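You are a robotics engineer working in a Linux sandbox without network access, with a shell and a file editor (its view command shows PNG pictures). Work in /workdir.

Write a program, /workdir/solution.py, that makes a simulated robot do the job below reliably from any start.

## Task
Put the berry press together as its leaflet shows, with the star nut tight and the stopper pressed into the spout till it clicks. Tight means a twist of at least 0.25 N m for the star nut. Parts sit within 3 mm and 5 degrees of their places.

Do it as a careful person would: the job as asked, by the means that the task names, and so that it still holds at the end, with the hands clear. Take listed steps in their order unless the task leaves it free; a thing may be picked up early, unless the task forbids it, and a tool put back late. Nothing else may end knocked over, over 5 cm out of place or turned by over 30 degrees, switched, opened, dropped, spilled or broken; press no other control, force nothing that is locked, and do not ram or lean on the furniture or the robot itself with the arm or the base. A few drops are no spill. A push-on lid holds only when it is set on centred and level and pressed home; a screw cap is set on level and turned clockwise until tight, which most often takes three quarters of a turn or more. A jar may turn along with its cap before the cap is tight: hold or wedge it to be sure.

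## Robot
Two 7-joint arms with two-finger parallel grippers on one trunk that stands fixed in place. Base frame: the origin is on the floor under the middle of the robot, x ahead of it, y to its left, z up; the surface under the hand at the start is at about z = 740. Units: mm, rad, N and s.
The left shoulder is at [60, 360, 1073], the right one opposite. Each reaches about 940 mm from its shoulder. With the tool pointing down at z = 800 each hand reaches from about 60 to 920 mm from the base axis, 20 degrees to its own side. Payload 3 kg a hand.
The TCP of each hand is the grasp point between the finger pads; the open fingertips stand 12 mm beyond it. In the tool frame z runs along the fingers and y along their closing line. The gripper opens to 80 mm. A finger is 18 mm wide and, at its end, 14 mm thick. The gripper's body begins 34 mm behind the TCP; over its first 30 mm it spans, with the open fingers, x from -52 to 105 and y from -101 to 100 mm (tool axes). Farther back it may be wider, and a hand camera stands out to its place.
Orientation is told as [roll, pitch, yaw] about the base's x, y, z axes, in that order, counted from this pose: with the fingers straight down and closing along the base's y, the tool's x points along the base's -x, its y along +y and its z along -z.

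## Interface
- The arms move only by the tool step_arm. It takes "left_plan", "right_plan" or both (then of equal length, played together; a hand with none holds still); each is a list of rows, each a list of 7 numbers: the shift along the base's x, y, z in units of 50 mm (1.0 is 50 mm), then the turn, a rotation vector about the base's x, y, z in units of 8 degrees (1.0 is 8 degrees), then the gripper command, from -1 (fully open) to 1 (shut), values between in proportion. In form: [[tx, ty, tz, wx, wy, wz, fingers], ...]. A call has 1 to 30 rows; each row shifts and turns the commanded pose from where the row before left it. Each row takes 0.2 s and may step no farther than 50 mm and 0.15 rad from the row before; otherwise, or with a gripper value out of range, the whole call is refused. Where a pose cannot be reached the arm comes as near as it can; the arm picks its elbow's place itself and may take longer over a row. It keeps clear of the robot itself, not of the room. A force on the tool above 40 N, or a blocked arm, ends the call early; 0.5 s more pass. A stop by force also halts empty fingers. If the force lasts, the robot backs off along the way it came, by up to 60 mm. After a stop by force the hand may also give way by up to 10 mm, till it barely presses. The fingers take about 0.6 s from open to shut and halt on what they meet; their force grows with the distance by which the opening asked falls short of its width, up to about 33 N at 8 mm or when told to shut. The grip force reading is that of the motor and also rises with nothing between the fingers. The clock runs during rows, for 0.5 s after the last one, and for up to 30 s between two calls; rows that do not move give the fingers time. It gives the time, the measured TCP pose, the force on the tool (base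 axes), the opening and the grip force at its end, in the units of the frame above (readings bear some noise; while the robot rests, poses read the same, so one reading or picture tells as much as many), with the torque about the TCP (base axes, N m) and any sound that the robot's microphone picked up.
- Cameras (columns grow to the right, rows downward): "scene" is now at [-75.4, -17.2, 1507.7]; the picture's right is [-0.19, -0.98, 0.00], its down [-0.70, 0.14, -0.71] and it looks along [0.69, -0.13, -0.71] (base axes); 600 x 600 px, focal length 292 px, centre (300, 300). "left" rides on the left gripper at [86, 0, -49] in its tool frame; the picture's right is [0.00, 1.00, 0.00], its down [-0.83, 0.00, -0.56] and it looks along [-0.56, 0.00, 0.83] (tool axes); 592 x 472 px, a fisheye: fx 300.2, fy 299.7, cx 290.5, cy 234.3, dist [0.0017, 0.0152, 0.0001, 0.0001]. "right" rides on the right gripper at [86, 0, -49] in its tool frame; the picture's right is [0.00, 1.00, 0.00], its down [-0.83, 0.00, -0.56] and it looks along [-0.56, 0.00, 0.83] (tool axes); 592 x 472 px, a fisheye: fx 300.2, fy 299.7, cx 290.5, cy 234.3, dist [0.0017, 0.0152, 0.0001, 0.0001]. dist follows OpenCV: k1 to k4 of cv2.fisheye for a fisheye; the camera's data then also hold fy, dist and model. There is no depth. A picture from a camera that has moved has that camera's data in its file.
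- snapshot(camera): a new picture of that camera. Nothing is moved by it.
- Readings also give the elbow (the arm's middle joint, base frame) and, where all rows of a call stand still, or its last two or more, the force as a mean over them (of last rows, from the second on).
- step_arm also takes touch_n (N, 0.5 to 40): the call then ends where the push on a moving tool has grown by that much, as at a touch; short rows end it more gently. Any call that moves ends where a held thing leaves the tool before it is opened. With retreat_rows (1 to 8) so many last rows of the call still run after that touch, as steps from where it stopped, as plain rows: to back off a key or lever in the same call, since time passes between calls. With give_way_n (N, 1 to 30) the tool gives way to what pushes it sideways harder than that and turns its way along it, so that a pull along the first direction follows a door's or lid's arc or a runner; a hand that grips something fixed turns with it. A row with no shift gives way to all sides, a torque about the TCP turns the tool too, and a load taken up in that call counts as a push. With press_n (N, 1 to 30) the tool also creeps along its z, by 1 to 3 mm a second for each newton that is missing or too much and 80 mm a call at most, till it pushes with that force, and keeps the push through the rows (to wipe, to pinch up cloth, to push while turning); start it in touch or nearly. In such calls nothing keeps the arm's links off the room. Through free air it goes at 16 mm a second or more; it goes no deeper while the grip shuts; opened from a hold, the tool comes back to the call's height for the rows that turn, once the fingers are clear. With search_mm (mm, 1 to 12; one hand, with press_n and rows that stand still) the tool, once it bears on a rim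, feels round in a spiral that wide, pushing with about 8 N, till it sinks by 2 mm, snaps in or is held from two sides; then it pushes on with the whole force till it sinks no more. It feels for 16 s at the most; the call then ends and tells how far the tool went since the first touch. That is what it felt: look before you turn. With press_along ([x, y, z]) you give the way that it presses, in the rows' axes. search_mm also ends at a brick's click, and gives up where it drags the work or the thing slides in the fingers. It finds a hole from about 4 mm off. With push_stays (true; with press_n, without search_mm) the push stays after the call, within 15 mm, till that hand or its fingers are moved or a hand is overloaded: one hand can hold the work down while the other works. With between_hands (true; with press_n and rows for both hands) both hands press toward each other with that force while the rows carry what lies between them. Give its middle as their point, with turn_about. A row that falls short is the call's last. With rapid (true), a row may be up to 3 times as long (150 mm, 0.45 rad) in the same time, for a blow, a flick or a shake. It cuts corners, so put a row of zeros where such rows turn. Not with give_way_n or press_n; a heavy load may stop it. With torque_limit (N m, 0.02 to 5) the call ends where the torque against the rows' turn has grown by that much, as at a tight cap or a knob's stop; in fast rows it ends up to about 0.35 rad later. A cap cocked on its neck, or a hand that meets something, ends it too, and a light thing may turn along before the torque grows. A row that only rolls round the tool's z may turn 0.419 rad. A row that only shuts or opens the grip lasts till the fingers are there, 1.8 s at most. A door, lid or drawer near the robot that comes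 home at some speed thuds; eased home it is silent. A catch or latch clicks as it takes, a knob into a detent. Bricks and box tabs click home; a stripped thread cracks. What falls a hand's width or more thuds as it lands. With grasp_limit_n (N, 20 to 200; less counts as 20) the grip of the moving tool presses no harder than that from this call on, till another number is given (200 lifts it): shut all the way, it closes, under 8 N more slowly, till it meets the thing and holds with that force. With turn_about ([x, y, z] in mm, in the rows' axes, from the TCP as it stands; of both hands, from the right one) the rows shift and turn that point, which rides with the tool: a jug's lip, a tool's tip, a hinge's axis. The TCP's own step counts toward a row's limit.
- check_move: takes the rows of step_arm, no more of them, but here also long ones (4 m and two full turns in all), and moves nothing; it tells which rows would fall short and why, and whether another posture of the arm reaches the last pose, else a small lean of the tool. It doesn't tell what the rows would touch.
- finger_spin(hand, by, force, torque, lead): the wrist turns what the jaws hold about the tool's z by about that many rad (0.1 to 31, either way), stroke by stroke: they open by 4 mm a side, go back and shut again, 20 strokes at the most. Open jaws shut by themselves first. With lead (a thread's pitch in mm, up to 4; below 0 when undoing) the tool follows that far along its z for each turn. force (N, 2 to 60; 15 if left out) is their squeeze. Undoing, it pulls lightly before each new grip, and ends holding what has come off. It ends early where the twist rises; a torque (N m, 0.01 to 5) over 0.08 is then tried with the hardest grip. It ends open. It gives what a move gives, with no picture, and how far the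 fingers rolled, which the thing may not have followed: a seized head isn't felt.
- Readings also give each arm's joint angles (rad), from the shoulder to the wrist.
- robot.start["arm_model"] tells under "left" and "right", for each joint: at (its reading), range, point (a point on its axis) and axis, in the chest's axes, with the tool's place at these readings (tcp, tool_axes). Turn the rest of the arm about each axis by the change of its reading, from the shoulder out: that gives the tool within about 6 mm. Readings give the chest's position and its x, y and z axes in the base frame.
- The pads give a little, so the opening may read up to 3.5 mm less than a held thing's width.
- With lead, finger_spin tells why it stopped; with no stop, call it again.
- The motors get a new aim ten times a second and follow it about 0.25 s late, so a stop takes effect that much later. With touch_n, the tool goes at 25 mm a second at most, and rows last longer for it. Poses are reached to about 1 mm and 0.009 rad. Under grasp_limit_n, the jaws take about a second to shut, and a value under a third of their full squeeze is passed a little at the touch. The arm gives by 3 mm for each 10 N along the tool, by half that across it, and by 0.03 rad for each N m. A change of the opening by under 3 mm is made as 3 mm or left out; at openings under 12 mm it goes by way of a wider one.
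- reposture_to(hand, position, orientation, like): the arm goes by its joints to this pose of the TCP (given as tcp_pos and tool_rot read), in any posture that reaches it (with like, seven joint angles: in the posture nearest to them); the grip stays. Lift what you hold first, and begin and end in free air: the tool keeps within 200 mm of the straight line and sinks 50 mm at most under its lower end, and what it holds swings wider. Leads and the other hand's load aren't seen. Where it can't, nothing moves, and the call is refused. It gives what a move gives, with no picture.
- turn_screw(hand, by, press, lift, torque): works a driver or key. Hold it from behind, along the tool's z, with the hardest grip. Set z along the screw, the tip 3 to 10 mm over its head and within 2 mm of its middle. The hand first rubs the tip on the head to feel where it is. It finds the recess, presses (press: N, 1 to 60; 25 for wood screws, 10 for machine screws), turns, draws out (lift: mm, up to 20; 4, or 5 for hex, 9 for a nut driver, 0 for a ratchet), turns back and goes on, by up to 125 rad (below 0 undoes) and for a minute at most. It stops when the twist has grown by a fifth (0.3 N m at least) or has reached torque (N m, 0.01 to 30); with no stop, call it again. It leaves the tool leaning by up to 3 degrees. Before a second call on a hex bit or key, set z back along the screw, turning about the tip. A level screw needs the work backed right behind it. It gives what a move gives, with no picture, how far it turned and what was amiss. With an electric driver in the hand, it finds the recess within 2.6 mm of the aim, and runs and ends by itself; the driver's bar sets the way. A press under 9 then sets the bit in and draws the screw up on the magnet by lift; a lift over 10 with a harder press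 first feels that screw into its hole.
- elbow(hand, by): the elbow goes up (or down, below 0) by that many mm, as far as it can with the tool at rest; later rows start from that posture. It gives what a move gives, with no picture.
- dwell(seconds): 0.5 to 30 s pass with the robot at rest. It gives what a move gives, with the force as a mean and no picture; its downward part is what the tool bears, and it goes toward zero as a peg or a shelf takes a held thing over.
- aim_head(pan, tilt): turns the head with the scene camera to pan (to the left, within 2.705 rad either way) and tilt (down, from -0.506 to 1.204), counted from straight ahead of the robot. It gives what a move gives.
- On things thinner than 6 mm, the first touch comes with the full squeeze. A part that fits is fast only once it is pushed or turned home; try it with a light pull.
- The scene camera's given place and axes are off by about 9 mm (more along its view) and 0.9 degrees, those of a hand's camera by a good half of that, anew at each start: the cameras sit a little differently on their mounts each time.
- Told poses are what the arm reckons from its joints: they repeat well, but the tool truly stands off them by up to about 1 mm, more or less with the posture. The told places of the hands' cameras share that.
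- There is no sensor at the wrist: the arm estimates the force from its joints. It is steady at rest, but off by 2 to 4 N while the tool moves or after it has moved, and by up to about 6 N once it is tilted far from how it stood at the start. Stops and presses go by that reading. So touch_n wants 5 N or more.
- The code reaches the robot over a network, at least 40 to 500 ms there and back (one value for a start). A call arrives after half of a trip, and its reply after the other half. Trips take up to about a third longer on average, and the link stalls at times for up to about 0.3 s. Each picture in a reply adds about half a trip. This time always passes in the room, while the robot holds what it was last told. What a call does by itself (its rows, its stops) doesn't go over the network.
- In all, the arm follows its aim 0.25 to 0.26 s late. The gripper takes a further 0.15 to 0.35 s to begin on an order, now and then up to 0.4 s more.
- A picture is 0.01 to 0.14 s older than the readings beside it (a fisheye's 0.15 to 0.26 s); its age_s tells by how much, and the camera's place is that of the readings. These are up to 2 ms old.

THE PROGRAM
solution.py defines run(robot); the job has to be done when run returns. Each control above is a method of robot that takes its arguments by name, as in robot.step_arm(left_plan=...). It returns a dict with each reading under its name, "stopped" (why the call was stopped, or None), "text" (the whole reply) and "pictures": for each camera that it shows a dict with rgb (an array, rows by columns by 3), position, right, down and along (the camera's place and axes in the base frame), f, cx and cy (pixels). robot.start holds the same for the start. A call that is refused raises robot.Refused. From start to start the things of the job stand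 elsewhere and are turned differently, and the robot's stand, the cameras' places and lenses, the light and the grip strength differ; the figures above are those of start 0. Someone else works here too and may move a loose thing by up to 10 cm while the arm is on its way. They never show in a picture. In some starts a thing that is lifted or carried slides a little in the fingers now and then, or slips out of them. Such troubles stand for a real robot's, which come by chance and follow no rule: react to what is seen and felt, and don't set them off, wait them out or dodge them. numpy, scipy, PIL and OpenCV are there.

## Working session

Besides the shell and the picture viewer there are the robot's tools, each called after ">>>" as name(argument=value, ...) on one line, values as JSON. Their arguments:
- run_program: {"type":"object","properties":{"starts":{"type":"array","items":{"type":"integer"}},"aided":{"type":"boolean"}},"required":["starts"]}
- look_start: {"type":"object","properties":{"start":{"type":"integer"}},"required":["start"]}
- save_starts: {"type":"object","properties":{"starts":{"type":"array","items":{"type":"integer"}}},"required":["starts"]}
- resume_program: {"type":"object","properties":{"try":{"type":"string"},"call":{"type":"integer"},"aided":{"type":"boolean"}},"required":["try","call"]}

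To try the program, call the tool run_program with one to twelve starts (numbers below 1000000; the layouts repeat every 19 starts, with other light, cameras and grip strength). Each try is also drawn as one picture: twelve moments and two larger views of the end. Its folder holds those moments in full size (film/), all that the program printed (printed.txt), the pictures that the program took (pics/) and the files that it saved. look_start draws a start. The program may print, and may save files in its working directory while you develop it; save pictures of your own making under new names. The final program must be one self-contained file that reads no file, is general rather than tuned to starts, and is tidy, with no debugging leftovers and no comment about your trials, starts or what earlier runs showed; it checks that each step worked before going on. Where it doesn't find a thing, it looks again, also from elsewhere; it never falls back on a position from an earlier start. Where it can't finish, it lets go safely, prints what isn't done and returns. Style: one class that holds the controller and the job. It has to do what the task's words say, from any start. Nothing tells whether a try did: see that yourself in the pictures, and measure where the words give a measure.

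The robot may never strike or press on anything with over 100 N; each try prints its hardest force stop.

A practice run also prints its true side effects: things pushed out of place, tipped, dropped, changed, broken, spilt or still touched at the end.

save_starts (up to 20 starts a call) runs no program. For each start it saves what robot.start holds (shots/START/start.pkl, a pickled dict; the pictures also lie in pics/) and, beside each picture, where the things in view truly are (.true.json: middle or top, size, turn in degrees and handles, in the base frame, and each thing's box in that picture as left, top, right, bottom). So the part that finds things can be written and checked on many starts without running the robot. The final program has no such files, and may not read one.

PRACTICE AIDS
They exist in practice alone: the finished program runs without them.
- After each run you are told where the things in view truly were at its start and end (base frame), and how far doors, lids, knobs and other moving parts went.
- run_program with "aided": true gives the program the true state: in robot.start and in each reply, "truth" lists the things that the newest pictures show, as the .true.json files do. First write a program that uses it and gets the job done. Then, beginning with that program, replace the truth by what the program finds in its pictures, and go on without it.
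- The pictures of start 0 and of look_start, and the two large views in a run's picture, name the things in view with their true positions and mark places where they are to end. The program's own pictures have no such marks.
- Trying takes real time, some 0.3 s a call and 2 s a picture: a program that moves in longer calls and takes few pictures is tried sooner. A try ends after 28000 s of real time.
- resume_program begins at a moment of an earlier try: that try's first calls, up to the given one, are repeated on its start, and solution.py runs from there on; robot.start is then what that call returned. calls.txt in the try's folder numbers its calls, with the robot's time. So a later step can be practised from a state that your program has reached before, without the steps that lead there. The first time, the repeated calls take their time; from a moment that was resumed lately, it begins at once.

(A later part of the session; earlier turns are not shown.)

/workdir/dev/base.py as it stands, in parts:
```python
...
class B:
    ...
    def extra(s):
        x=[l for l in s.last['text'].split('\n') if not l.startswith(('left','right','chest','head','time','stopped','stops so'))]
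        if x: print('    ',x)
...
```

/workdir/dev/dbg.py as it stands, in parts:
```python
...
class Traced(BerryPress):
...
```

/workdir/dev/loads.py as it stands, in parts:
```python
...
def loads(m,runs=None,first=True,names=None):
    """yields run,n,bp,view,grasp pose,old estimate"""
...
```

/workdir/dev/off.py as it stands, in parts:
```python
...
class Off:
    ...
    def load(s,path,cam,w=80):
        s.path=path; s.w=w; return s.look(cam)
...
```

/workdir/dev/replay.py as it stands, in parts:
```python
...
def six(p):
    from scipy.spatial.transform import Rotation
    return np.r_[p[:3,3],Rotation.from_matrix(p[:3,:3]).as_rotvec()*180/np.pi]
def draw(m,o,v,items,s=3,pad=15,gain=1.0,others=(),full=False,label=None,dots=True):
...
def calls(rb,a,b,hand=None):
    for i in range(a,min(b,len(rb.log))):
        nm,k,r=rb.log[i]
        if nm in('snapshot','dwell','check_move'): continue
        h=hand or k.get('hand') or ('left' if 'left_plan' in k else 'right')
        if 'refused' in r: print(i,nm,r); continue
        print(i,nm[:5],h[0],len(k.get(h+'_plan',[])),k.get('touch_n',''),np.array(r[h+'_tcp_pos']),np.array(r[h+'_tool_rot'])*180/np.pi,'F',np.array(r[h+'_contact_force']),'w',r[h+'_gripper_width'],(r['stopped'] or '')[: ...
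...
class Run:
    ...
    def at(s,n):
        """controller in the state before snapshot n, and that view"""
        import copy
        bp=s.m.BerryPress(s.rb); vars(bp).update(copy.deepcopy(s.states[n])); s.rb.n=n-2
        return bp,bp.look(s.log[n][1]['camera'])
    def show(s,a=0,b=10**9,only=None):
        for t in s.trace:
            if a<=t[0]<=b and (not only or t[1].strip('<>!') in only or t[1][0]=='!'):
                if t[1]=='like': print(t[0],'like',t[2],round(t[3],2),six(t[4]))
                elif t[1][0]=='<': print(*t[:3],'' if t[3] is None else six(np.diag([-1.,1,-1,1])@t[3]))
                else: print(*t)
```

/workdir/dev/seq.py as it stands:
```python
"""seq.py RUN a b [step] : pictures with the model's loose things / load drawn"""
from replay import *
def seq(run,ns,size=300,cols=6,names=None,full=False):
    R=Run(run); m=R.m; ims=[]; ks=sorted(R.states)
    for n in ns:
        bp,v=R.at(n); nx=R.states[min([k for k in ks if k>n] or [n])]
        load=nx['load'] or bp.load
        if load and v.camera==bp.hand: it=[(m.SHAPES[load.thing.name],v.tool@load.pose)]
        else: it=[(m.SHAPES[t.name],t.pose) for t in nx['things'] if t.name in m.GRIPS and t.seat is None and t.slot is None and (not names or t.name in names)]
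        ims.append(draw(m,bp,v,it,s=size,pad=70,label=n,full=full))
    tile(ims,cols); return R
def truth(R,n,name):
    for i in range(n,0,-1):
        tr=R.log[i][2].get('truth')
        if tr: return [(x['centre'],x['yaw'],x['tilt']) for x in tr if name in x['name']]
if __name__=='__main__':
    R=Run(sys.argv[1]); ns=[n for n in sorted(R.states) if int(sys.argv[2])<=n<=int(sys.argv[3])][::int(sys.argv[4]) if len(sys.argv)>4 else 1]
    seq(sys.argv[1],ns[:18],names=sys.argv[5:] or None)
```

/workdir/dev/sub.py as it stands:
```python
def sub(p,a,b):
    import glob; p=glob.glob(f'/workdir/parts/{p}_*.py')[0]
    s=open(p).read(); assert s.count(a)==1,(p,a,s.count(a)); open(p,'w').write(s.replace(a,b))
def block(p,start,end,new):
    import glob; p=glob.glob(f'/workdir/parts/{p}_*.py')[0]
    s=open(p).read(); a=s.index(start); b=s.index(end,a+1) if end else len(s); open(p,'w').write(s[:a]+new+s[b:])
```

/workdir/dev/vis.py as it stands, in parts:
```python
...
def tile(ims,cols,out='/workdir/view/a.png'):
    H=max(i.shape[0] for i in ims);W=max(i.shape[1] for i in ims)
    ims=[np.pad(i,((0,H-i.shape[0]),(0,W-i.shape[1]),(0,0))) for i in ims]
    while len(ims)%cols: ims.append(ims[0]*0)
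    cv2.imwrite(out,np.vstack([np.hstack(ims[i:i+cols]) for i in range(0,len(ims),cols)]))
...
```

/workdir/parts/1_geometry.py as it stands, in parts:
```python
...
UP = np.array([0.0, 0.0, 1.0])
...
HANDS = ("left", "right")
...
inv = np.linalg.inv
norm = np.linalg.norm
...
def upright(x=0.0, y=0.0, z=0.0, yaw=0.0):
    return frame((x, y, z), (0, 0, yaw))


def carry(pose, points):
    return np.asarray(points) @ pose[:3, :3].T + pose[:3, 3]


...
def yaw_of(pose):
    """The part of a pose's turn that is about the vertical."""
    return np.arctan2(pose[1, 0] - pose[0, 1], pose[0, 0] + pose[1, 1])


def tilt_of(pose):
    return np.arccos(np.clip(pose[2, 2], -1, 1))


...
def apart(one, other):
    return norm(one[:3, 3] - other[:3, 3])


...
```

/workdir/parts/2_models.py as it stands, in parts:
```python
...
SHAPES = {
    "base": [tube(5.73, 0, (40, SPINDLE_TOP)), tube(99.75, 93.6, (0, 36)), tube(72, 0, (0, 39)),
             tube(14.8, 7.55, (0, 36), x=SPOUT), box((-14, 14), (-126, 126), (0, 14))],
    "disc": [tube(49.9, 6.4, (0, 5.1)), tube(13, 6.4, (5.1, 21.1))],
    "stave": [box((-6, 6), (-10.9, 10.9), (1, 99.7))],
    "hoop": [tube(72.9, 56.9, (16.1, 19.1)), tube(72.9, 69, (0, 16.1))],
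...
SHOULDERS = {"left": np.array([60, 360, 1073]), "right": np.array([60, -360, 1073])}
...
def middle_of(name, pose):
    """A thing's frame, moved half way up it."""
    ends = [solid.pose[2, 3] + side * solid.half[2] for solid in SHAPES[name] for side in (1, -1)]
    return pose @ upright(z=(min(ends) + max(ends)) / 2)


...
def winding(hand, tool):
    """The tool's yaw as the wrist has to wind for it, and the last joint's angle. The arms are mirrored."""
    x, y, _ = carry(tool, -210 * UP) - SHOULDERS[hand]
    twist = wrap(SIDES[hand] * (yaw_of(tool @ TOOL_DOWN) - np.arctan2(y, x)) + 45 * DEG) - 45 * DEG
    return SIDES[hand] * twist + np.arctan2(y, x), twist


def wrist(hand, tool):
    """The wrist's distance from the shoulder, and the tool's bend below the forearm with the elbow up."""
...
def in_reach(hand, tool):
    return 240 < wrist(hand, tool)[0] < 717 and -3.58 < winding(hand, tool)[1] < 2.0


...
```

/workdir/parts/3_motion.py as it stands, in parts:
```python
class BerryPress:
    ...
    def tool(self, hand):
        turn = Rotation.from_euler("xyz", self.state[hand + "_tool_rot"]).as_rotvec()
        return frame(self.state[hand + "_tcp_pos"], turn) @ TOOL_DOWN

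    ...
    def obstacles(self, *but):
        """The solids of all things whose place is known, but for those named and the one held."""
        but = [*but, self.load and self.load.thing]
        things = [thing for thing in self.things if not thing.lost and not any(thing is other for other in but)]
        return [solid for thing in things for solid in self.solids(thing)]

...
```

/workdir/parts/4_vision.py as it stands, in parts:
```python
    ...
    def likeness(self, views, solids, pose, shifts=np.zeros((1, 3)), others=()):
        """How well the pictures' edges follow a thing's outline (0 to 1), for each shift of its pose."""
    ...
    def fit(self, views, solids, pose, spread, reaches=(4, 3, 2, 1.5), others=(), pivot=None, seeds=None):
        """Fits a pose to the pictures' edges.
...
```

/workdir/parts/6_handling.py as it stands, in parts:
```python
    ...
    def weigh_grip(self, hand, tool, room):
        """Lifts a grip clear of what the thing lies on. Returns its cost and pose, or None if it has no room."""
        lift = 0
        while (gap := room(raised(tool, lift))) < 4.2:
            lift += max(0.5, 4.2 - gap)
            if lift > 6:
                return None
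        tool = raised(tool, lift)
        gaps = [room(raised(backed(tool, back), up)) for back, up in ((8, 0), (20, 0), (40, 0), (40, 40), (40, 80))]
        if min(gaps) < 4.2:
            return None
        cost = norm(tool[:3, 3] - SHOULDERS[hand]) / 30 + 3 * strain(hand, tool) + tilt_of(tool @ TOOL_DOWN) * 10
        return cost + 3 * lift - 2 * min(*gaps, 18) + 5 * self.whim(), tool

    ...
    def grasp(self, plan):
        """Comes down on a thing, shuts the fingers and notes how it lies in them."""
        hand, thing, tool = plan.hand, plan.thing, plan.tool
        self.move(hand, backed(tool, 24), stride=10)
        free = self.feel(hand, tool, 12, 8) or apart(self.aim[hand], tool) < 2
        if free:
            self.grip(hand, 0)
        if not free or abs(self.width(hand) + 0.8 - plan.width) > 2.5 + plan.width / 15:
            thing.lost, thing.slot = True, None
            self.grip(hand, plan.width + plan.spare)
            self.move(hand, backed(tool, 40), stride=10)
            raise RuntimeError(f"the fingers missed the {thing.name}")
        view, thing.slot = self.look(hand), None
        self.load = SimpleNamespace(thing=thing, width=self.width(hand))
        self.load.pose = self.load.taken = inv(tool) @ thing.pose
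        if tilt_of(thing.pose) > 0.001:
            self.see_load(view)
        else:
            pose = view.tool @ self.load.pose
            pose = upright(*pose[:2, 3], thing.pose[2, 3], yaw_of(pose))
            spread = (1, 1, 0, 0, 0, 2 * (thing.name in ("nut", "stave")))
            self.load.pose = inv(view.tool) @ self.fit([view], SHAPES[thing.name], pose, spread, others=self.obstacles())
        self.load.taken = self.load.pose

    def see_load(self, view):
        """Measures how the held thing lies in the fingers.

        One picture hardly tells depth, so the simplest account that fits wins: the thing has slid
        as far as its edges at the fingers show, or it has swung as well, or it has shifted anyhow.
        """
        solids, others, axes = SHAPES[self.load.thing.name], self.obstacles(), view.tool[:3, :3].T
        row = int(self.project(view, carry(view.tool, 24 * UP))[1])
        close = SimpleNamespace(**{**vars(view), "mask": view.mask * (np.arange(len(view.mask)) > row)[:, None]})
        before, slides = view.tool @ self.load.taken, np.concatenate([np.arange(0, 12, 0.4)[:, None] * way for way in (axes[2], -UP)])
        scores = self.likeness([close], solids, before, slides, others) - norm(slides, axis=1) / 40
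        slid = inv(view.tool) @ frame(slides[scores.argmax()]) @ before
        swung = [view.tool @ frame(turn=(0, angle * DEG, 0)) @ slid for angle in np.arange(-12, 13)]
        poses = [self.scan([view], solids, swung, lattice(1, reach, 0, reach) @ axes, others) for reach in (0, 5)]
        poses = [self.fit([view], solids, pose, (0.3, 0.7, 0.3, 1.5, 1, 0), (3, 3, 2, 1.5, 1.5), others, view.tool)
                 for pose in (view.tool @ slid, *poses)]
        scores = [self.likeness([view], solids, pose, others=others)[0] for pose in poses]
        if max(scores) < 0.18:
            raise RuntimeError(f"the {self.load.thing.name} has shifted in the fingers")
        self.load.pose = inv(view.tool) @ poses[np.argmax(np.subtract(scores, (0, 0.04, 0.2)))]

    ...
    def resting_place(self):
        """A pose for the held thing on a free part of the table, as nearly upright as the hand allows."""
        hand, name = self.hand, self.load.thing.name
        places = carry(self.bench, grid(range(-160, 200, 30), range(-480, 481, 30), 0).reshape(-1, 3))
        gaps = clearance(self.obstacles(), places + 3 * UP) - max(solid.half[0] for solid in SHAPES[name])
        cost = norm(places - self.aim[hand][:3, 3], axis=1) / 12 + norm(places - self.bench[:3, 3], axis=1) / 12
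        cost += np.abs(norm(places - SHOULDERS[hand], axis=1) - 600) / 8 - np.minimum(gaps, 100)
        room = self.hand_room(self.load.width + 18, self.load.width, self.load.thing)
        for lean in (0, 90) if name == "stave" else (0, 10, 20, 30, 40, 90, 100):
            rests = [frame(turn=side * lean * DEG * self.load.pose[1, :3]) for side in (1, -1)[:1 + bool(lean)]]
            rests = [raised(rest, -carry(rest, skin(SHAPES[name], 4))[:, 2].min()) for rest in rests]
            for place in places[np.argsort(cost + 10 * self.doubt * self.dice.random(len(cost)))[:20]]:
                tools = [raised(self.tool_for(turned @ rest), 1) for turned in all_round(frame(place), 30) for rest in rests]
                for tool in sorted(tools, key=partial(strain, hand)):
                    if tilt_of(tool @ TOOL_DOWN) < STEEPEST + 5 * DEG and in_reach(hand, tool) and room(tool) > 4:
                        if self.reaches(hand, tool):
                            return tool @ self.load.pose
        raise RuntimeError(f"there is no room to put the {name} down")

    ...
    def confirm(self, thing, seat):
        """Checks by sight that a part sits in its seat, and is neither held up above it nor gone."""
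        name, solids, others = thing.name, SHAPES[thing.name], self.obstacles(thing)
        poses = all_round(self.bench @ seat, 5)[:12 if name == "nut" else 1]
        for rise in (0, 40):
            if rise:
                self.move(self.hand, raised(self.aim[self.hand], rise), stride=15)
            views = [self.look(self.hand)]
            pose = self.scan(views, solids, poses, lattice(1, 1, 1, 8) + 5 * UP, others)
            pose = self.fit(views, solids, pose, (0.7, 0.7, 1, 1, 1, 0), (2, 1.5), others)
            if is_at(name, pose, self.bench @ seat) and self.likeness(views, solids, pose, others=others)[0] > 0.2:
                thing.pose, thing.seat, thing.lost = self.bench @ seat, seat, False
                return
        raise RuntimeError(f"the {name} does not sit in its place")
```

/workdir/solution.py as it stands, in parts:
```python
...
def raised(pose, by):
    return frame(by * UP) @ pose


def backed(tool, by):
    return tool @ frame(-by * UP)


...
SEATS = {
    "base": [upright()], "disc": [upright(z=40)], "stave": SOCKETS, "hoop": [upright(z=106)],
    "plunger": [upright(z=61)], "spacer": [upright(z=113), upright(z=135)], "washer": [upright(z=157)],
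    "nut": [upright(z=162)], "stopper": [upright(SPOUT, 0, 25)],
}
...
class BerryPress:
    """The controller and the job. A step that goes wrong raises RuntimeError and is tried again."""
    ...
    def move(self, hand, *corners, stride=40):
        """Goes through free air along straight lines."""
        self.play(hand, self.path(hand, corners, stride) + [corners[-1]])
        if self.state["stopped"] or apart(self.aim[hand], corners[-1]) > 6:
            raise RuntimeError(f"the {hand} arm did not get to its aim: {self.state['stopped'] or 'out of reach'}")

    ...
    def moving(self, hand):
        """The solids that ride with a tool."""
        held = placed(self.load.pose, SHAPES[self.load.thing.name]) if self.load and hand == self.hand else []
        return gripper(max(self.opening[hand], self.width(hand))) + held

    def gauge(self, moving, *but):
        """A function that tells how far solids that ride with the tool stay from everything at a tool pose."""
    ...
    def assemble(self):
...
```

```bash
cd /workdir/dev; python3 - <<'E'
from seq import *
ims=[]
for r,n in [('028_start11',288),('028_start11',367),('028_start11',409),('028_start12',449),('028_start12',552),('028_start12',633),('028_start12',688)]:
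    R=Run(r); m=R.m
    t=[t for t in R.trace if t[0]==n and t[1]=='<grasp'][0]
    p=[t for t in R.trace if t[0]<n and t[1]=='<plan_grip' and t[2]][-1]
    bp,v=R.at(n); pose=v.tool@t[3]
    th=min((x for x in bp.things if x.name=='stave'),key=lambda x:m.apart(x.pose,pose))
    c=m.middle_of('stave',pose)[:3,3]; tr=min(truth(R,n,'stave'),key=lambda x:np.linalg.norm(np.array(x[0])-c)); tr0=min(truth(R,p[0],'stave'),key=lambda x:np.linalg.norm(np.array(x[0])-c))
    print(r,n,'plan',six(m.middle_of('stave',p[2]['pose'])),'pre',six(m.middle_of('stave',th.pose)),'post',six(m.middle_of('stave',pose)),'\n    truth',tr0,tr,'tool',six(v.tool@m.TOOL_DOWN))
    ims.append(draw(m,bp,v,[(m.SHAPES['stave'],pose)],s=420,pad=60,label=n))
tile(ims,4)
E
```

```text
028_start11 288 plan [612.53 137.04 816.64   0.4   -0.03 143.35] pre [613.08 136.51 815.78   0.22  -0.07 141.53] post [613.85 136.14 809.66  -0.69   1.03 141.63] 
    truth ([612.0, 137.0, 816.0], -128.0, 0) ([612.0, 137.0, 816.0], -128.0, 1) tool [612.33 137.04 866.76  -0.13   0.08 -38.36]
028_start11 367 plan [522.1  202.1  796.29 -13.82   0.66 169.12] pre [524.22 201.55 795.05 -14.02   2.01 168.3 ] post [525.35 202.08 790.33 -15.54   2.82 168.17] 
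    truth ([522.0, 202.0, 796.0], -100.0, 9) ([522.0, 202.0, 796.0], -100.0, 9) tool [514.87 204.01 845.37  -1.32  -9.87 -11.07]
028_start11 409 plan [538.96 244.73 800.74   3.36  14.48 179.2 ] pre [542.49 248.45 801.63   4.81  14.3  178.66] post [551.48 248.86 798.85  -9.23  12.41 179.26] 
    truth ([536.0, 246.0, 797.0], -100.0, 9) ([536.0, 250.0, 797.0], -96.0, 8) tool [544.67 257.09 852.96  -9.09   3.22  -0.67]
028_start12 449 plan [633.76 368.12 797.37  -0.68  -0.99 169.5 ] pre [634.62 367.14 796.27  -0.79   0.76 168.08] post [635.05 367.27 789.84  -2.1    1.19 168.2 ] 
    truth ([635.0, 368.0, 796.0], -102.0, 0) ([635.0, 369.0, 796.0], -102.0, 1) tool [632.7  368.29 847.13  -0.34  -0.65 -11.79]
028_start12 552 plan [491.05 120.69 818.96  16.65  28.11 -57.53] pre [490.96 122.57 818.43  16.5   28.98 -57.4 ] post [495.63 115.03 814.99   9.68  16.42 -58.63] 
    truth ([492.0, 121.0, 819.0], -150.0, 31) ([492.0, 121.0, 819.0], -150.0, 31) tool [497.56 111.71 851.6  -19.23  10.53 119.58]
028_start12 633 plan [594.13 417.17 796.85 -13.81   0.87 166.98] pre [595.41 417.14 795.76 -14.45   1.23 167.22] post [596.57 416.54 789.58 -15.36   1.66 167.19] 
    truth ([595.0, 418.0, 796.0], -102.0, 9) ([595.0, 418.0, 796.0], -102.0, 9) tool [586.22 418.71 845.9   -0.81  -9.76 -12.1 ]
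028_start12 688 plan [509.25 127.28 818.62  21.94  23.62 -90.39] pre [509.67 125.7  818.76  22.58  23.33 -90.04] post [509.3  107.95 813.21  11.49  12.8  -91.64] 
    truth ([510.0, 126.0, 819.0], 180.0, 31) ([511.0, 126.0, 819.0], -180.0, 31) tool [510.44 106.8  864.   -15.12  17.57  87.02]
```

View /workdir/view/a.png

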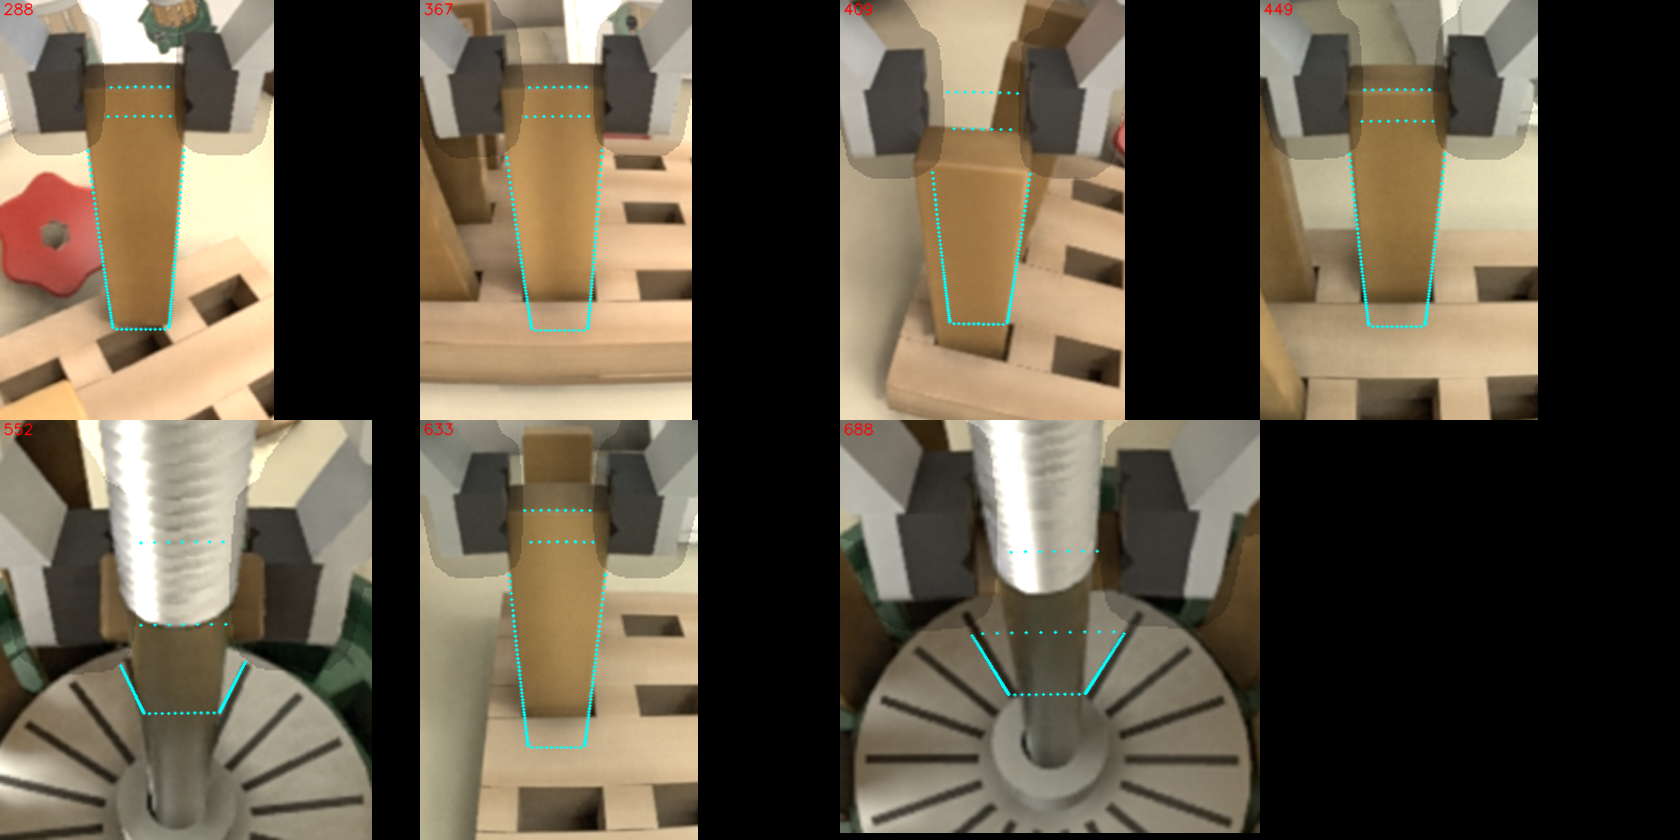

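```bash
cd /workdir/dev; cat > w16.py <<'E'
from seq import *
ims=[]
for r in ['028_start%d'%k for k in range(11,19)]+['026_start%d'%k for k in (1,2,3,4,6,7,8,9,10,11)]:
    R=Run(r); m=R.m; plan=None
    for t in R.trace:
        if t[1]=='<plan_grip' and t[2]: plan=t[2]
        if t[1]=='<approach': na=t[0]
        if t[1]=='<grasp' and plan and m.tilt_of(plan['pose'])>.001:
            n=t[0]; bp,v=R.at(n)
            nm={12:'stave',22:'stave',26:'disc',16:'hoop',34:'plunger',46:'spacer',36:'washer',52:'nut'}[plan['width']]
            if nm=='nut' and n>1030: continue
            th=min((x for x in bp.things if x.name==nm and x.seat is None),key=lambda x:m.apart(x.pose,plan['pose']))
            tool=th.pose@m.inv(plan['pose'])@plan['tool']
            pose=v.tool@m.inv(tool)@th.pose; so=m.SHAPES[nm]; others=bp.obstacles(th)
            p0=pose
            pose=bp.fit([v],so,pose,(1,1,1,2,2,2*(nm in('stave','nut'))),(8,5,3,2,1.5),others,m.middle_of(nm,pose))
            c=m.middle_of(nm,pose)[:3,3]; tr=truth(R,n,nm); e=None
            if tr:
                x=min(tr,key=lambda x:np.linalg.norm(np.array(x[0])-c)); e=(np.array(x[0])-c).round(1),(np.array(x[0])-m.middle_of(nm,p0)[:3,3]).round(1),x[2]
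            print(r,n,nm,'tilt',round(m.tilt_of(pose)*57.3),'like %.2f -> %.2f'%tuple(bp.likeness([v],so,p,others=others)[0] for p in (p0,pose)),e)
            ims.append(draw(m,bp,v,[(so,pose)],s=260,pad=40,label=f'{r[-2:]} {n}',others=others))
tile(ims,9)
E
python3 w16.py
```

```text
028_start11 288 stave tilt 1 like 0.56 -> 0.69 (array([-1.9,  0.8,  0.2]), array([-1. ,  0.7,  0.9]), 1)
028_start11 347 stave tilt 46 like 0.53 -> 0.59 (array([ 0.3, -0.2,  0.1]), array([ 0.4,  0.1, -0.7]), 46)
028_start11 367 stave tilt 8 like 0.39 -> 0.66 (array([-3. , -0.2,  0.5]), array([-2.5,  0.2,  1.3]), 9)
028_start11 409 stave tilt 7 like 0.09 -> 0.48 (array([-4.1, -1.2, -4.4]), array([-6.7,  1.1, -5. ]), 8)
028_start11 499 stave tilt 90 like 0.02 -> 0.69 (array([-0.2,  1.2, -0.1]), array([ 2. ,  0.5, -0.1]), 91)
028_start11 518 stave tilt 91 like 0.34 -> 0.71 (array([1.4, 1.2, 0.1]), array([ 2.3,  0.4, -1.5]), 90)
028_start12 196 stave tilt 87 like 0.44 -> 0.73 (array([1.3, 0.1, 0.6]), array([ 0.1,  1.4, -0.5]), 90)
028_start12 214 stave tilt 89 like 0.50 -> 0.63 (array([ 0.6, -0.8, -0.5]), array([ 0.4, -0.7, -1.6]), 90)
028_start12 308 stave tilt 91 like 0.52 -> 0.62 (array([ 1.2,  0.1, -0.3]), array([ 0.7, -0.6,  0.2]), 90)
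028_start12 449 stave tilt 2 like 0.52 -> 0.71 (array([0.4, 1.6, 0.1]), array([0.8, 1.3, 0.5]), 1)
028_start12 552 stave tilt 32 like 0.03 -> -0.05 (array([ 0.9, -1.7,  0.9]), array([ 0.8, -1.7,  1. ]), 31)
028_start12 633 stave tilt 9 like 0.39 -> 0.51 (array([-1.3,  1.4,  0.1]), array([-0.8,  1.1,  0.8]), 9)
028_start12 688 stave tilt 29 like 0.29 -> 0.22 (array([0.8, 0.5, 0. ]), array([0.8, 0.8, 0.2]), 31)
028_start12 759 stave tilt 91 like 0.58 -> 0.73 (array([ 1.7,  1.4, -0.6]), array([ 1.9,  1.8, -0.6]), 90)
028_start12 1020 nut tilt 179 like 0.33 -> 0.60 (array([197.4, 102.5, 132.2]), array([197.7, 102.6, 131.8]), 0)
028_start13 116 stave tilt 93 like 0.63 -> 0.74 (array([ 0.2, -1.7,  3.2]), array([-0.6, -1.5,  1.3]), 90)
028_start13 248 stave tilt 2 like 0.46 -> 0.65 (array([1.3, 1.1, 0.3]), array([2. , 1.3, 0.4]), 0)
028_start14 156 stave tilt 90 like 0.50 -> 0.67 (array([-0.9,  0.1, -0.1]), array([-0.6, -0.4,  0.9]), 90)
028_start14 174 stave tilt 92 like 0.55 -> 0.78 (array([-0.7,  1.3,  0.5]), array([-0.5,  2.4, -0.8]), 90)
028_start14 291 stave tilt 89 like 0.57 -> 0.81 (array([-1.9,  0.6, -0.7]), array([-0.9,  0.9, -1.4]), 90)
028_start14 323 stave tilt 90 like 0.60 -> 0.73 (array([-1.3,  0.6, -0.4]), array([-1.5,  0.4, -0.7]), 90)
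028_start14 376 stave tilt 91 like 0.56 -> 0.80 (array([-1.8, -0.2,  0.7]), array([-2.7,  0.5,  1.2]), 90)
028_start14 614 plunger tilt 73 like 0.16 -> 0.65 (array([-1.8, -0.2, -0.1]), array([0.1, 1.7, 1.1]), 73)
028_start14 807 nut tilt 179 like 0.21 -> 0.38 (array([138.6, -62.8, 109.5]), array([137.4, -63.1, 110.2]), 0)
028_start14 842 nut tilt 179 like 0.25 -> 0.42 (array([138.1, -60.5, 109.7]), array([136.8, -60.8, 110.8]), 0)
028_start14 876 nut tilt 179 like 0.24 -> 0.31 (array([136. , -63.8, 109.1]), array([135. , -62.7, 109.4]), 0)
028_start14 915 nut tilt 179 like 0.25 -> 0.63 (array([135.2, -65.4, 110.7]), array([136.2, -66.3, 109.3]), 0)
028_start14 948 nut tilt 179 like 0.41 -> 0.45 (array([135.3, -65.9, 108.6]), array([135.2, -64.5, 109.6]), 0)
028_start14 981 nut tilt 179 like 0.31 -> 0.52 (array([133.9, -63.8, 110.2]), array([133.3, -62.1, 111.7]), 0)
028_start15 165 stave tilt 100 like 0.09 -> 0.81 (array([ 0.9, -1.6, -0.3]), array([ 1.6, -1.9,  1.6]), 80)
028_start15 213 stave tilt 6 like 0.10 -> 0.62 (array([-0.8, -2.6,  0.5]), array([-1. , -2.7,  1.3]), 9)
028_start15 246 stave tilt 8 like 0.43 -> 0.62 (array([ 1.7, -3.9, -1.3]), array([ 0.9, -4.2, -0.6]), 9)
028_start15 284 stave tilt 7 like 0.71 -> 0.74 (array([ 0.7, -1.4,  0. ]), array([ 0.9, -1. , -0.5]), 9)
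028_start15 346 stave tilt 1 like 0.53 -> 0.73 (array([ 0.4, -1.5,  0.1]), array([ 1.1, -2.1,  0.4]), 0)
028_start15 398 stave tilt 90 like 0.52 -> 0.53 (array([ 1. , -0.4,  0.4]), array([ 0.8, -0.4,  0.4]), 90)
028_start15 448 stave tilt 90 like 0.53 -> 0.63 (array([-1.1,  0.1,  0.3]), array([-1.3, -0.3,  0. ]), 90)
028_start15 798 spacer tilt 89 like 0.29 -> 0.61 (array([-1. , -0.1, -0.1]), array([-0.2,  0.1, -0.9]), 90)
028_start16 222 stave tilt 91 like 0.65 -> 0.69 (array([-2.2, -0.1, -0.7]), array([-2.3, -0.3, -1.1]), 90)
028_start16 263 stave tilt 90 like 0.32 -> 0.73 (array([ 0.2,  0.5, -0.5]), array([ 0.8,  1.2, -1.1]), 90)
028_start16 416 stave tilt 120 like 0.55 -> 0.74 (array([-0.1,  1. ,  0.3]), array([-0.5,  0.7, -0.2]), 58)
028_start16 434 stave tilt 89 like 0.55 -> 0.73 (array([ 0. ,  0.8, -0.6]), array([-0.4,  0.8, -0.7]), 90)
028_start16 674 washer tilt 1 like 0.46 -> 0.49 None
028_start17 212 stave tilt 90 like 0.65 -> 0.83 (array([ 0.9,  0.7, -0.4]), array([ 1.2,  1.3, -0.6]), 90)
028_start17 230 stave tilt 92 like 0.63 -> 0.72 (array([0.5, 0.5, 0.4]), array([-0.1,  0.4, -0.5]), 90)
028_start17 369 stave tilt 91 like 0.24 -> 0.69 (array([0.7, 1.7, 0.6]), array([1.1, 0.3, 0.8]), 90)
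028_start17 386 stave tilt 91 like 0.78 -> 0.83 (array([-0.5, -1.2,  1. ]), array([-0.7, -1.3,  0.6]), 90)
028_start17 549 plunger tilt 74 like -0.00 -> 0.68 (array([1.4, 1.4, 0.6]), array([1.8, 4.8, 1.3]), 74)
028_start18 276 stave tilt 90 like 0.64 -> 0.71 (array([ 0.1, -1.5,  0.2]), array([ 0.5, -1.3, -0.6]), 90)
028_start18 294 stave tilt 91 like 0.61 -> 0.74 (array([-0.7, -0.5,  0.1]), array([-1.3,  0.4, -1.2]), 90)
026_start1 184 stave tilt 2 like 0.70 -> 0.74 None
```

View /workdir/view/a.png

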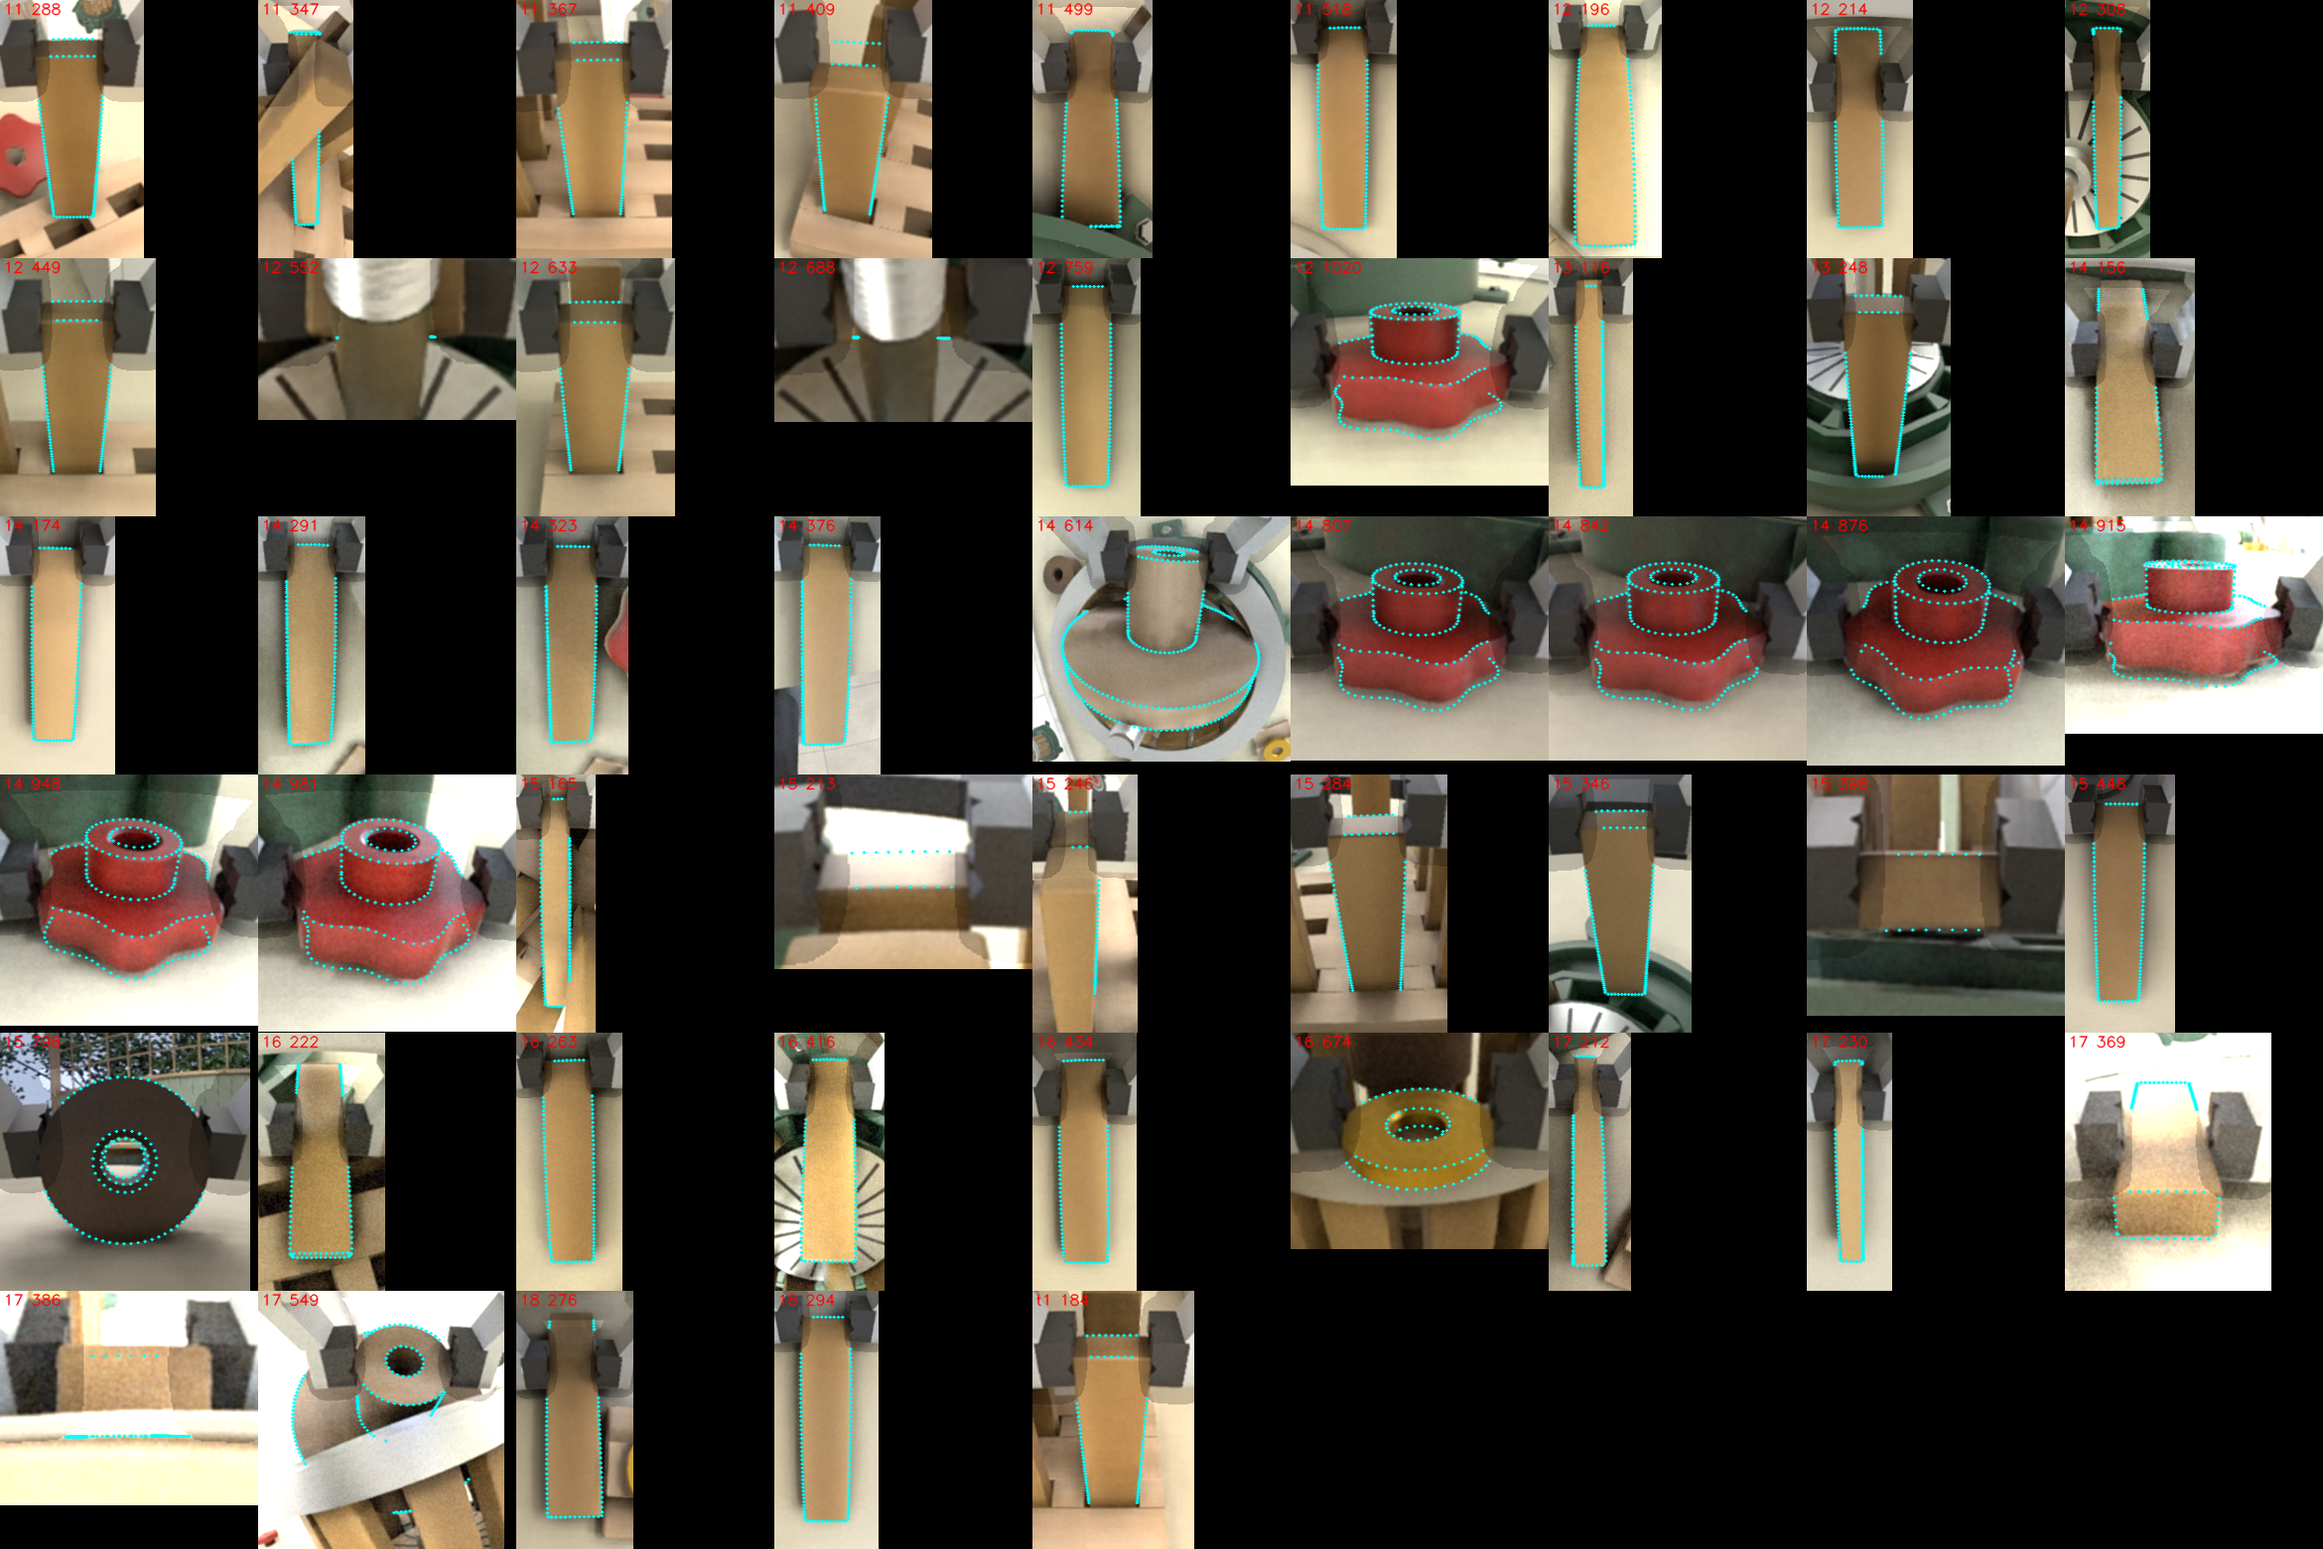

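```bash
cd /workdir/dev; python3 - <<'E'
from sub import *
block(6,"        if tilt_of(thing.pose) > 0.001:\n            self.see_load(view)","    def see_load",'''        pose, spread = view.tool @ inv(tool) @ thing.pose, (1, 1, 1, 2, 2)
        if tilt_of(thing.pose) < 0.001:
            pose, spread = upright(*pose[:2, 3], thing.pose[2, 3], yaw_of(pose)), (1, 1, 0, 0, 0)
        pose = self.fit([view], SHAPES[thing.name], pose, (*spread, 2 * (thing.name in ("nut", "stave"))),
                        (8, 5, 3, 2, 1.5)[not spread[2]:], self.obstacles(), middle_of(thing.name, pose))
        self.load.pose = self.load.taken = inv(view.tool) @ pose

''')
sub(6,"        self.load.pose = self.load.taken = inv(tool) @ thing.pose\n","")
sub(6,"others=others)[0] > 0.2:",'others=others)[0] > 0.33 - 0.13 * (name == "stopper"):')
sub(6,"(0, 10, 20, 30, 40, 90, 100)","(0, 10, 20, 30, 40, 90, 100, 105, 110, 120)")
sub(6,"if lift > 6:","if lift > 7:")
sub(2,"""    return 240 < wrist(hand, tool)[0] < 717 and -3.58 < winding(hand, tool)[1] < 2.0
""","""    crossing = norm((carry(tool, -210 * UP) - SHOULDERS[HANDS[hand == "left"]])[:2]) < 300
    return 240 < wrist(hand, tool)[0] < 717 and -3.58 < winding(hand, tool)[1] < 2.0 and not crossing
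""")
E
python3 - <<'E'
from seq import *
ims=[]
for r in ('028_start15','028_start17'):
    R=Run(r); m=R.m
    n0=[t[0] for t in R.trace if t[1]=='!slide_on' and 'drop of the washer' in t[2]][0]
    fts=[t[0] for t in R.trace if t[1]=='<find_tumbled' and t[0]>n0]
    print(r,n0,fts)
    ks=sorted(R.states)
    for n in (fts[0],fts[-1]):
        st=R.states[min(k for k in ks if k>n)]; w=[t for t in st['things'] if t.name=='washer'][0]; print(six(m.inv(st['bench'])@w.pose),w.lost)
        for k in [k for k in ks if k<=n][-3:]:
            bp,v=R.at(k); ims.append(draw(m,bp,v,[(m.SHAPES['washer'],w.pose)],s=330,pad=80,label=f'{r[-2:]} {k}',dots=False))
    for t in R.trace:
        if t[0]>n0 and t[1]=='<plan_grip' and t[2]: print(t[0],six(m.inv(st['bench'])@t[2]['pose']),six(m.inv(st['bench'])@t[2]['tool']@m.TOOL_DOWN),t[2]['width'],t[2]['spare'])
tile(ims,6)
E
```

```text
028_start15 863 [885, 907, 928, 949, 970, 991, 1012]
[  -6.84   33.48   72.65    0.03   -0.27 -168.02] TrueTraceback (most recent call last):
  File "<stdin>", line 10, in <module>
ValueError: min() iterable argument is empty
```

View /workdir/view/a.png

```text
The path /workdir/view/a.png does not exist. Please provide a valid path.
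```

```bash
cd /workdir/dev; python3 - <<'E'
from seq import *
ims=[]
for r in ('028_start17',):
    R=Run(r); m=R.m
    n0=[t[0] for t in R.trace if t[1]=='!slide_on' and 'drop of the washer' in t[2]][0]
    fts=[t[0] for t in R.trace if t[1]=='<find_tumbled' and t[0]>n0]
    print(r,n0,fts)
    ks=sorted(R.states)
    for n in (fts[0],fts[3],fts[-1]):
        st=R.states[min(k for k in ks if k>n)]; w=[t for t in st['things'] if t.name=='washer'][0]; print(six(m.inv(st['bench'])@w.pose),w.lost)
        for k in [k for k in ks if k<=n][-2:]:
            bp,v=R.at(k); ims.append(draw(m,bp,v,[(m.SHAPES['washer'],w.pose)],s=300,pad=80,label=f'{r[-2:]} {k}',dots=False))
    for t in R.trace:
        if t[0]>n0 and t[1]=='<plan_grip' and t[2]: print(t[0],six(m.inv(st['bench'])@t[2]['pose']),six(m.inv(st['bench'])@t[2]['tool']@m.TOOL_DOWN),t[2]['width'],t[2]['spare'])
calls(R.rb,890,912)
tile(ims,6)
E
```

```text
028_start17 628 [649, 670, 691, 725, 746, 766, 787, 808, 837, 858, 892]
[-13.59  67.87  24.73  11.78  33.01 137.88] True
[ -13.11   71.43   37.49   -1.46  -90.26 -153.02] True
[-12.08  74.6   39.55 -71.69   1.09   4.78] False
809 [-12.3   74.77  39.98 -70.13  22.46  37.06] [-12.44  82.79  50.71 -37.61  45.93  92.98] 36 18
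893 [-12.08  74.6   39.55 -71.69   1.09   4.78] [-12.19  82.56  48.   -39.33  42.23  87.56] 36 18
933 [-160.   -180.      0.      0.      0.    -89.93] [-160.   -180.     13.2     0.      0.    -74.93] 36 18
956 [-90.26 449.13   0.     0.     0.    23.34] [-90.26 449.13  22.     0.     0.    23.34] 52 18
986 [-101.92  117.02    0.      0.      0.      0.07] [-101.34  119.2    24.6   -18.29  -14.05 -103.73] 22 18
890 step_ l 4  [604.4 169.1 959.6] [-0.11 25.1   0.  ] F [ 1.  -1.   0.8] w 80.0  
894 step_ l 18  [546.4 203.1 813.2] [ 5.61 51.62 97.46] F [-0.4 -2.2 -1.6] w 53.9  
897 step_ l 3  [548.6 186.8 804.2] [ 6.02 48.47 97.69] F [-2.8 -0.1 -0.5] w 53.9  
898 step_ l 10 8 [548.4 169.4 789. ] [ 5.79 48.59 97.69] F [-1.2  0.9  1.8] w 53.9  
899 step_ l 1  [548.6 169.3 789.1] [ 6.02 48.47 97.92] F [-0.5  2.  -1.7] w 34.1  
902 step_ l 1  [548.6 169.3 789.1] [ 6.02 48.47 97.92] F [-0.6  2.1 -1.6] w 34.1  
904 step_ l 27  [394.9 -90.4 774.9] [  0.23 -10.31  -0.17] F [ 0.2  1.1 -1.4] w 34.1  
907 step_ l 9  [395.1 -91.5 763.4] [-0.29 -1.66  0.  ] F [ 1.3  1.5 -2.9] w 34.1  
908 step_ l 8 6 [395.1 -90.5 754.9] [-0.29 -1.66 -0.11] F [ 0.8 -0.2 -1.2] w 34.1  
909 step_ l 1  [395.  -90.5 754.9] [-0.29 -1.66 -0.11] F [ 0.7 -0.2 -0.9] w 52.1  
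910 step_ l 5  [394.  -90.6 795.4] [-0.29 -1.66  0.  ] F [-0.3 -0.6 -1.7] w 52.1  
911 step_ l 2  [393.4 -90.5 824.8] [-0.29 -1.66 -0.11] F [ 0.7  1.6 -0.9] w 52.1  
```

View /workdir/view/a.png

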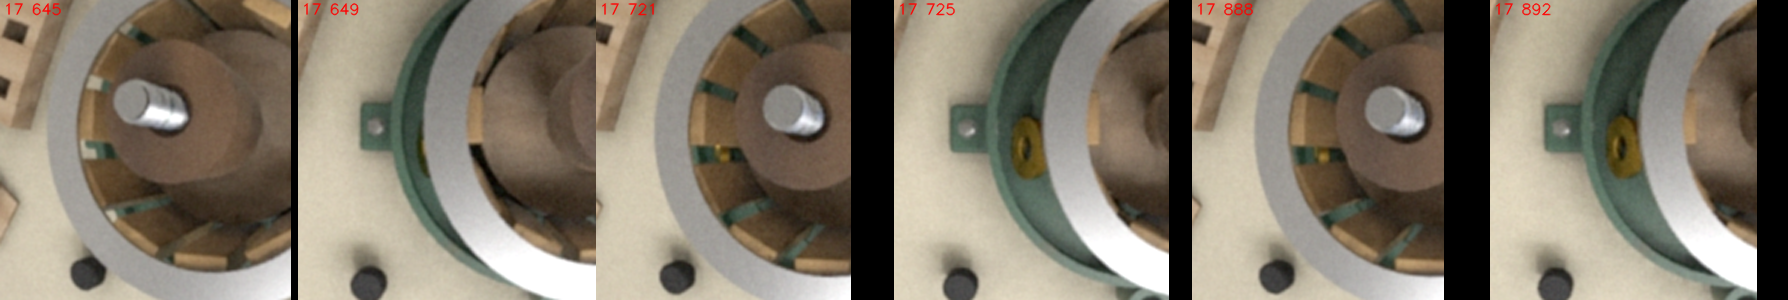

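```bash
cd /workdir/dev; python3 - <<'E'
from sub import *
sub(6,"""        self.load.pose = self.load.taken = inv(view.tool) @ pose
""","""        self.load.pose = self.load.taken = inv(view.tool) @ pose
        room = self.gauge(self.moving(hand))
        if min(room(raised(tool, up)) for up in range(40, 120, 20)) < 1:
            self.move(hand, backed(tool, 40), stride=10)
""")
E
cat > res.py <<'E'
"""res.py RUN N [extra.py] : builds solution.py that resumes with the controller state before snapshot N (resume at call N)"""
import sys,pickle,base64,zlib,glob
run,n=sys.argv[1],int(sys.argv[2])
st=pickle.load(open(f'/workdir/runs/{run}/trace.pkl','rb'))[0][n]
src=''.join(open(f).read() for f in sorted(glob.glob('/workdir/parts/[1-9]_*.py')))+open('/workdir/dev/dbg.py').read()
src+=f'''

def resumed(s):
    import pickle, base64, zlib
    vars(s).update(pickle.loads(zlib.decompress(base64.b64decode({base64.b64encode(zlib.compress(pickle.dumps(st)))!r}))))
    for t in s.things:
        if t.seat is not None: t.seat = next(x for x in SEATS[t.name] if np.allclose(x, t.seat))
    BerryPress.assemble(s)
Traced.assemble = resumed
'''
if len(sys.argv)>3: src+=open(sys.argv[3]).read()
open('/workdir/solution.py','w').write(src)
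E
python3 - <<'E'
from seq import *
R=Run('028_start14'); print([k for k in sorted(R.states) if 770<k<810]); R.show(774,790,only=('look_over','empty_hand'))
E
sed -n '775,783p' ../runs/028_start14/calls.txt
```

```text
[774, 781, 785, 789, 793, 797, 802, 807]
776 !travel test drop of the nut at [467.  28. 889.]
776 !enter test drop of the nut at [467.  28. 889.]
776 !screw_nut test drop of the nut at [467.  28. 889.]
776 >empty_hand []
777 <empty_hand None 
777 >look_over [None]
775 1224.8 s check_move
776 1226.9 s step_arm
777 1227.9 s step_arm
778 1228.0 s check_move
779 1230.8 s step_arm
780 1231.8 s dwell
781 1231.9 s snapshot
782 1232.0 s check_move
783 1233.8 s step_arm
```

```bash
cd /workdir/dev; python3 res.py 028_start14 802; python3 -m py_compile ../solution.py
```

```text
(no output)
```

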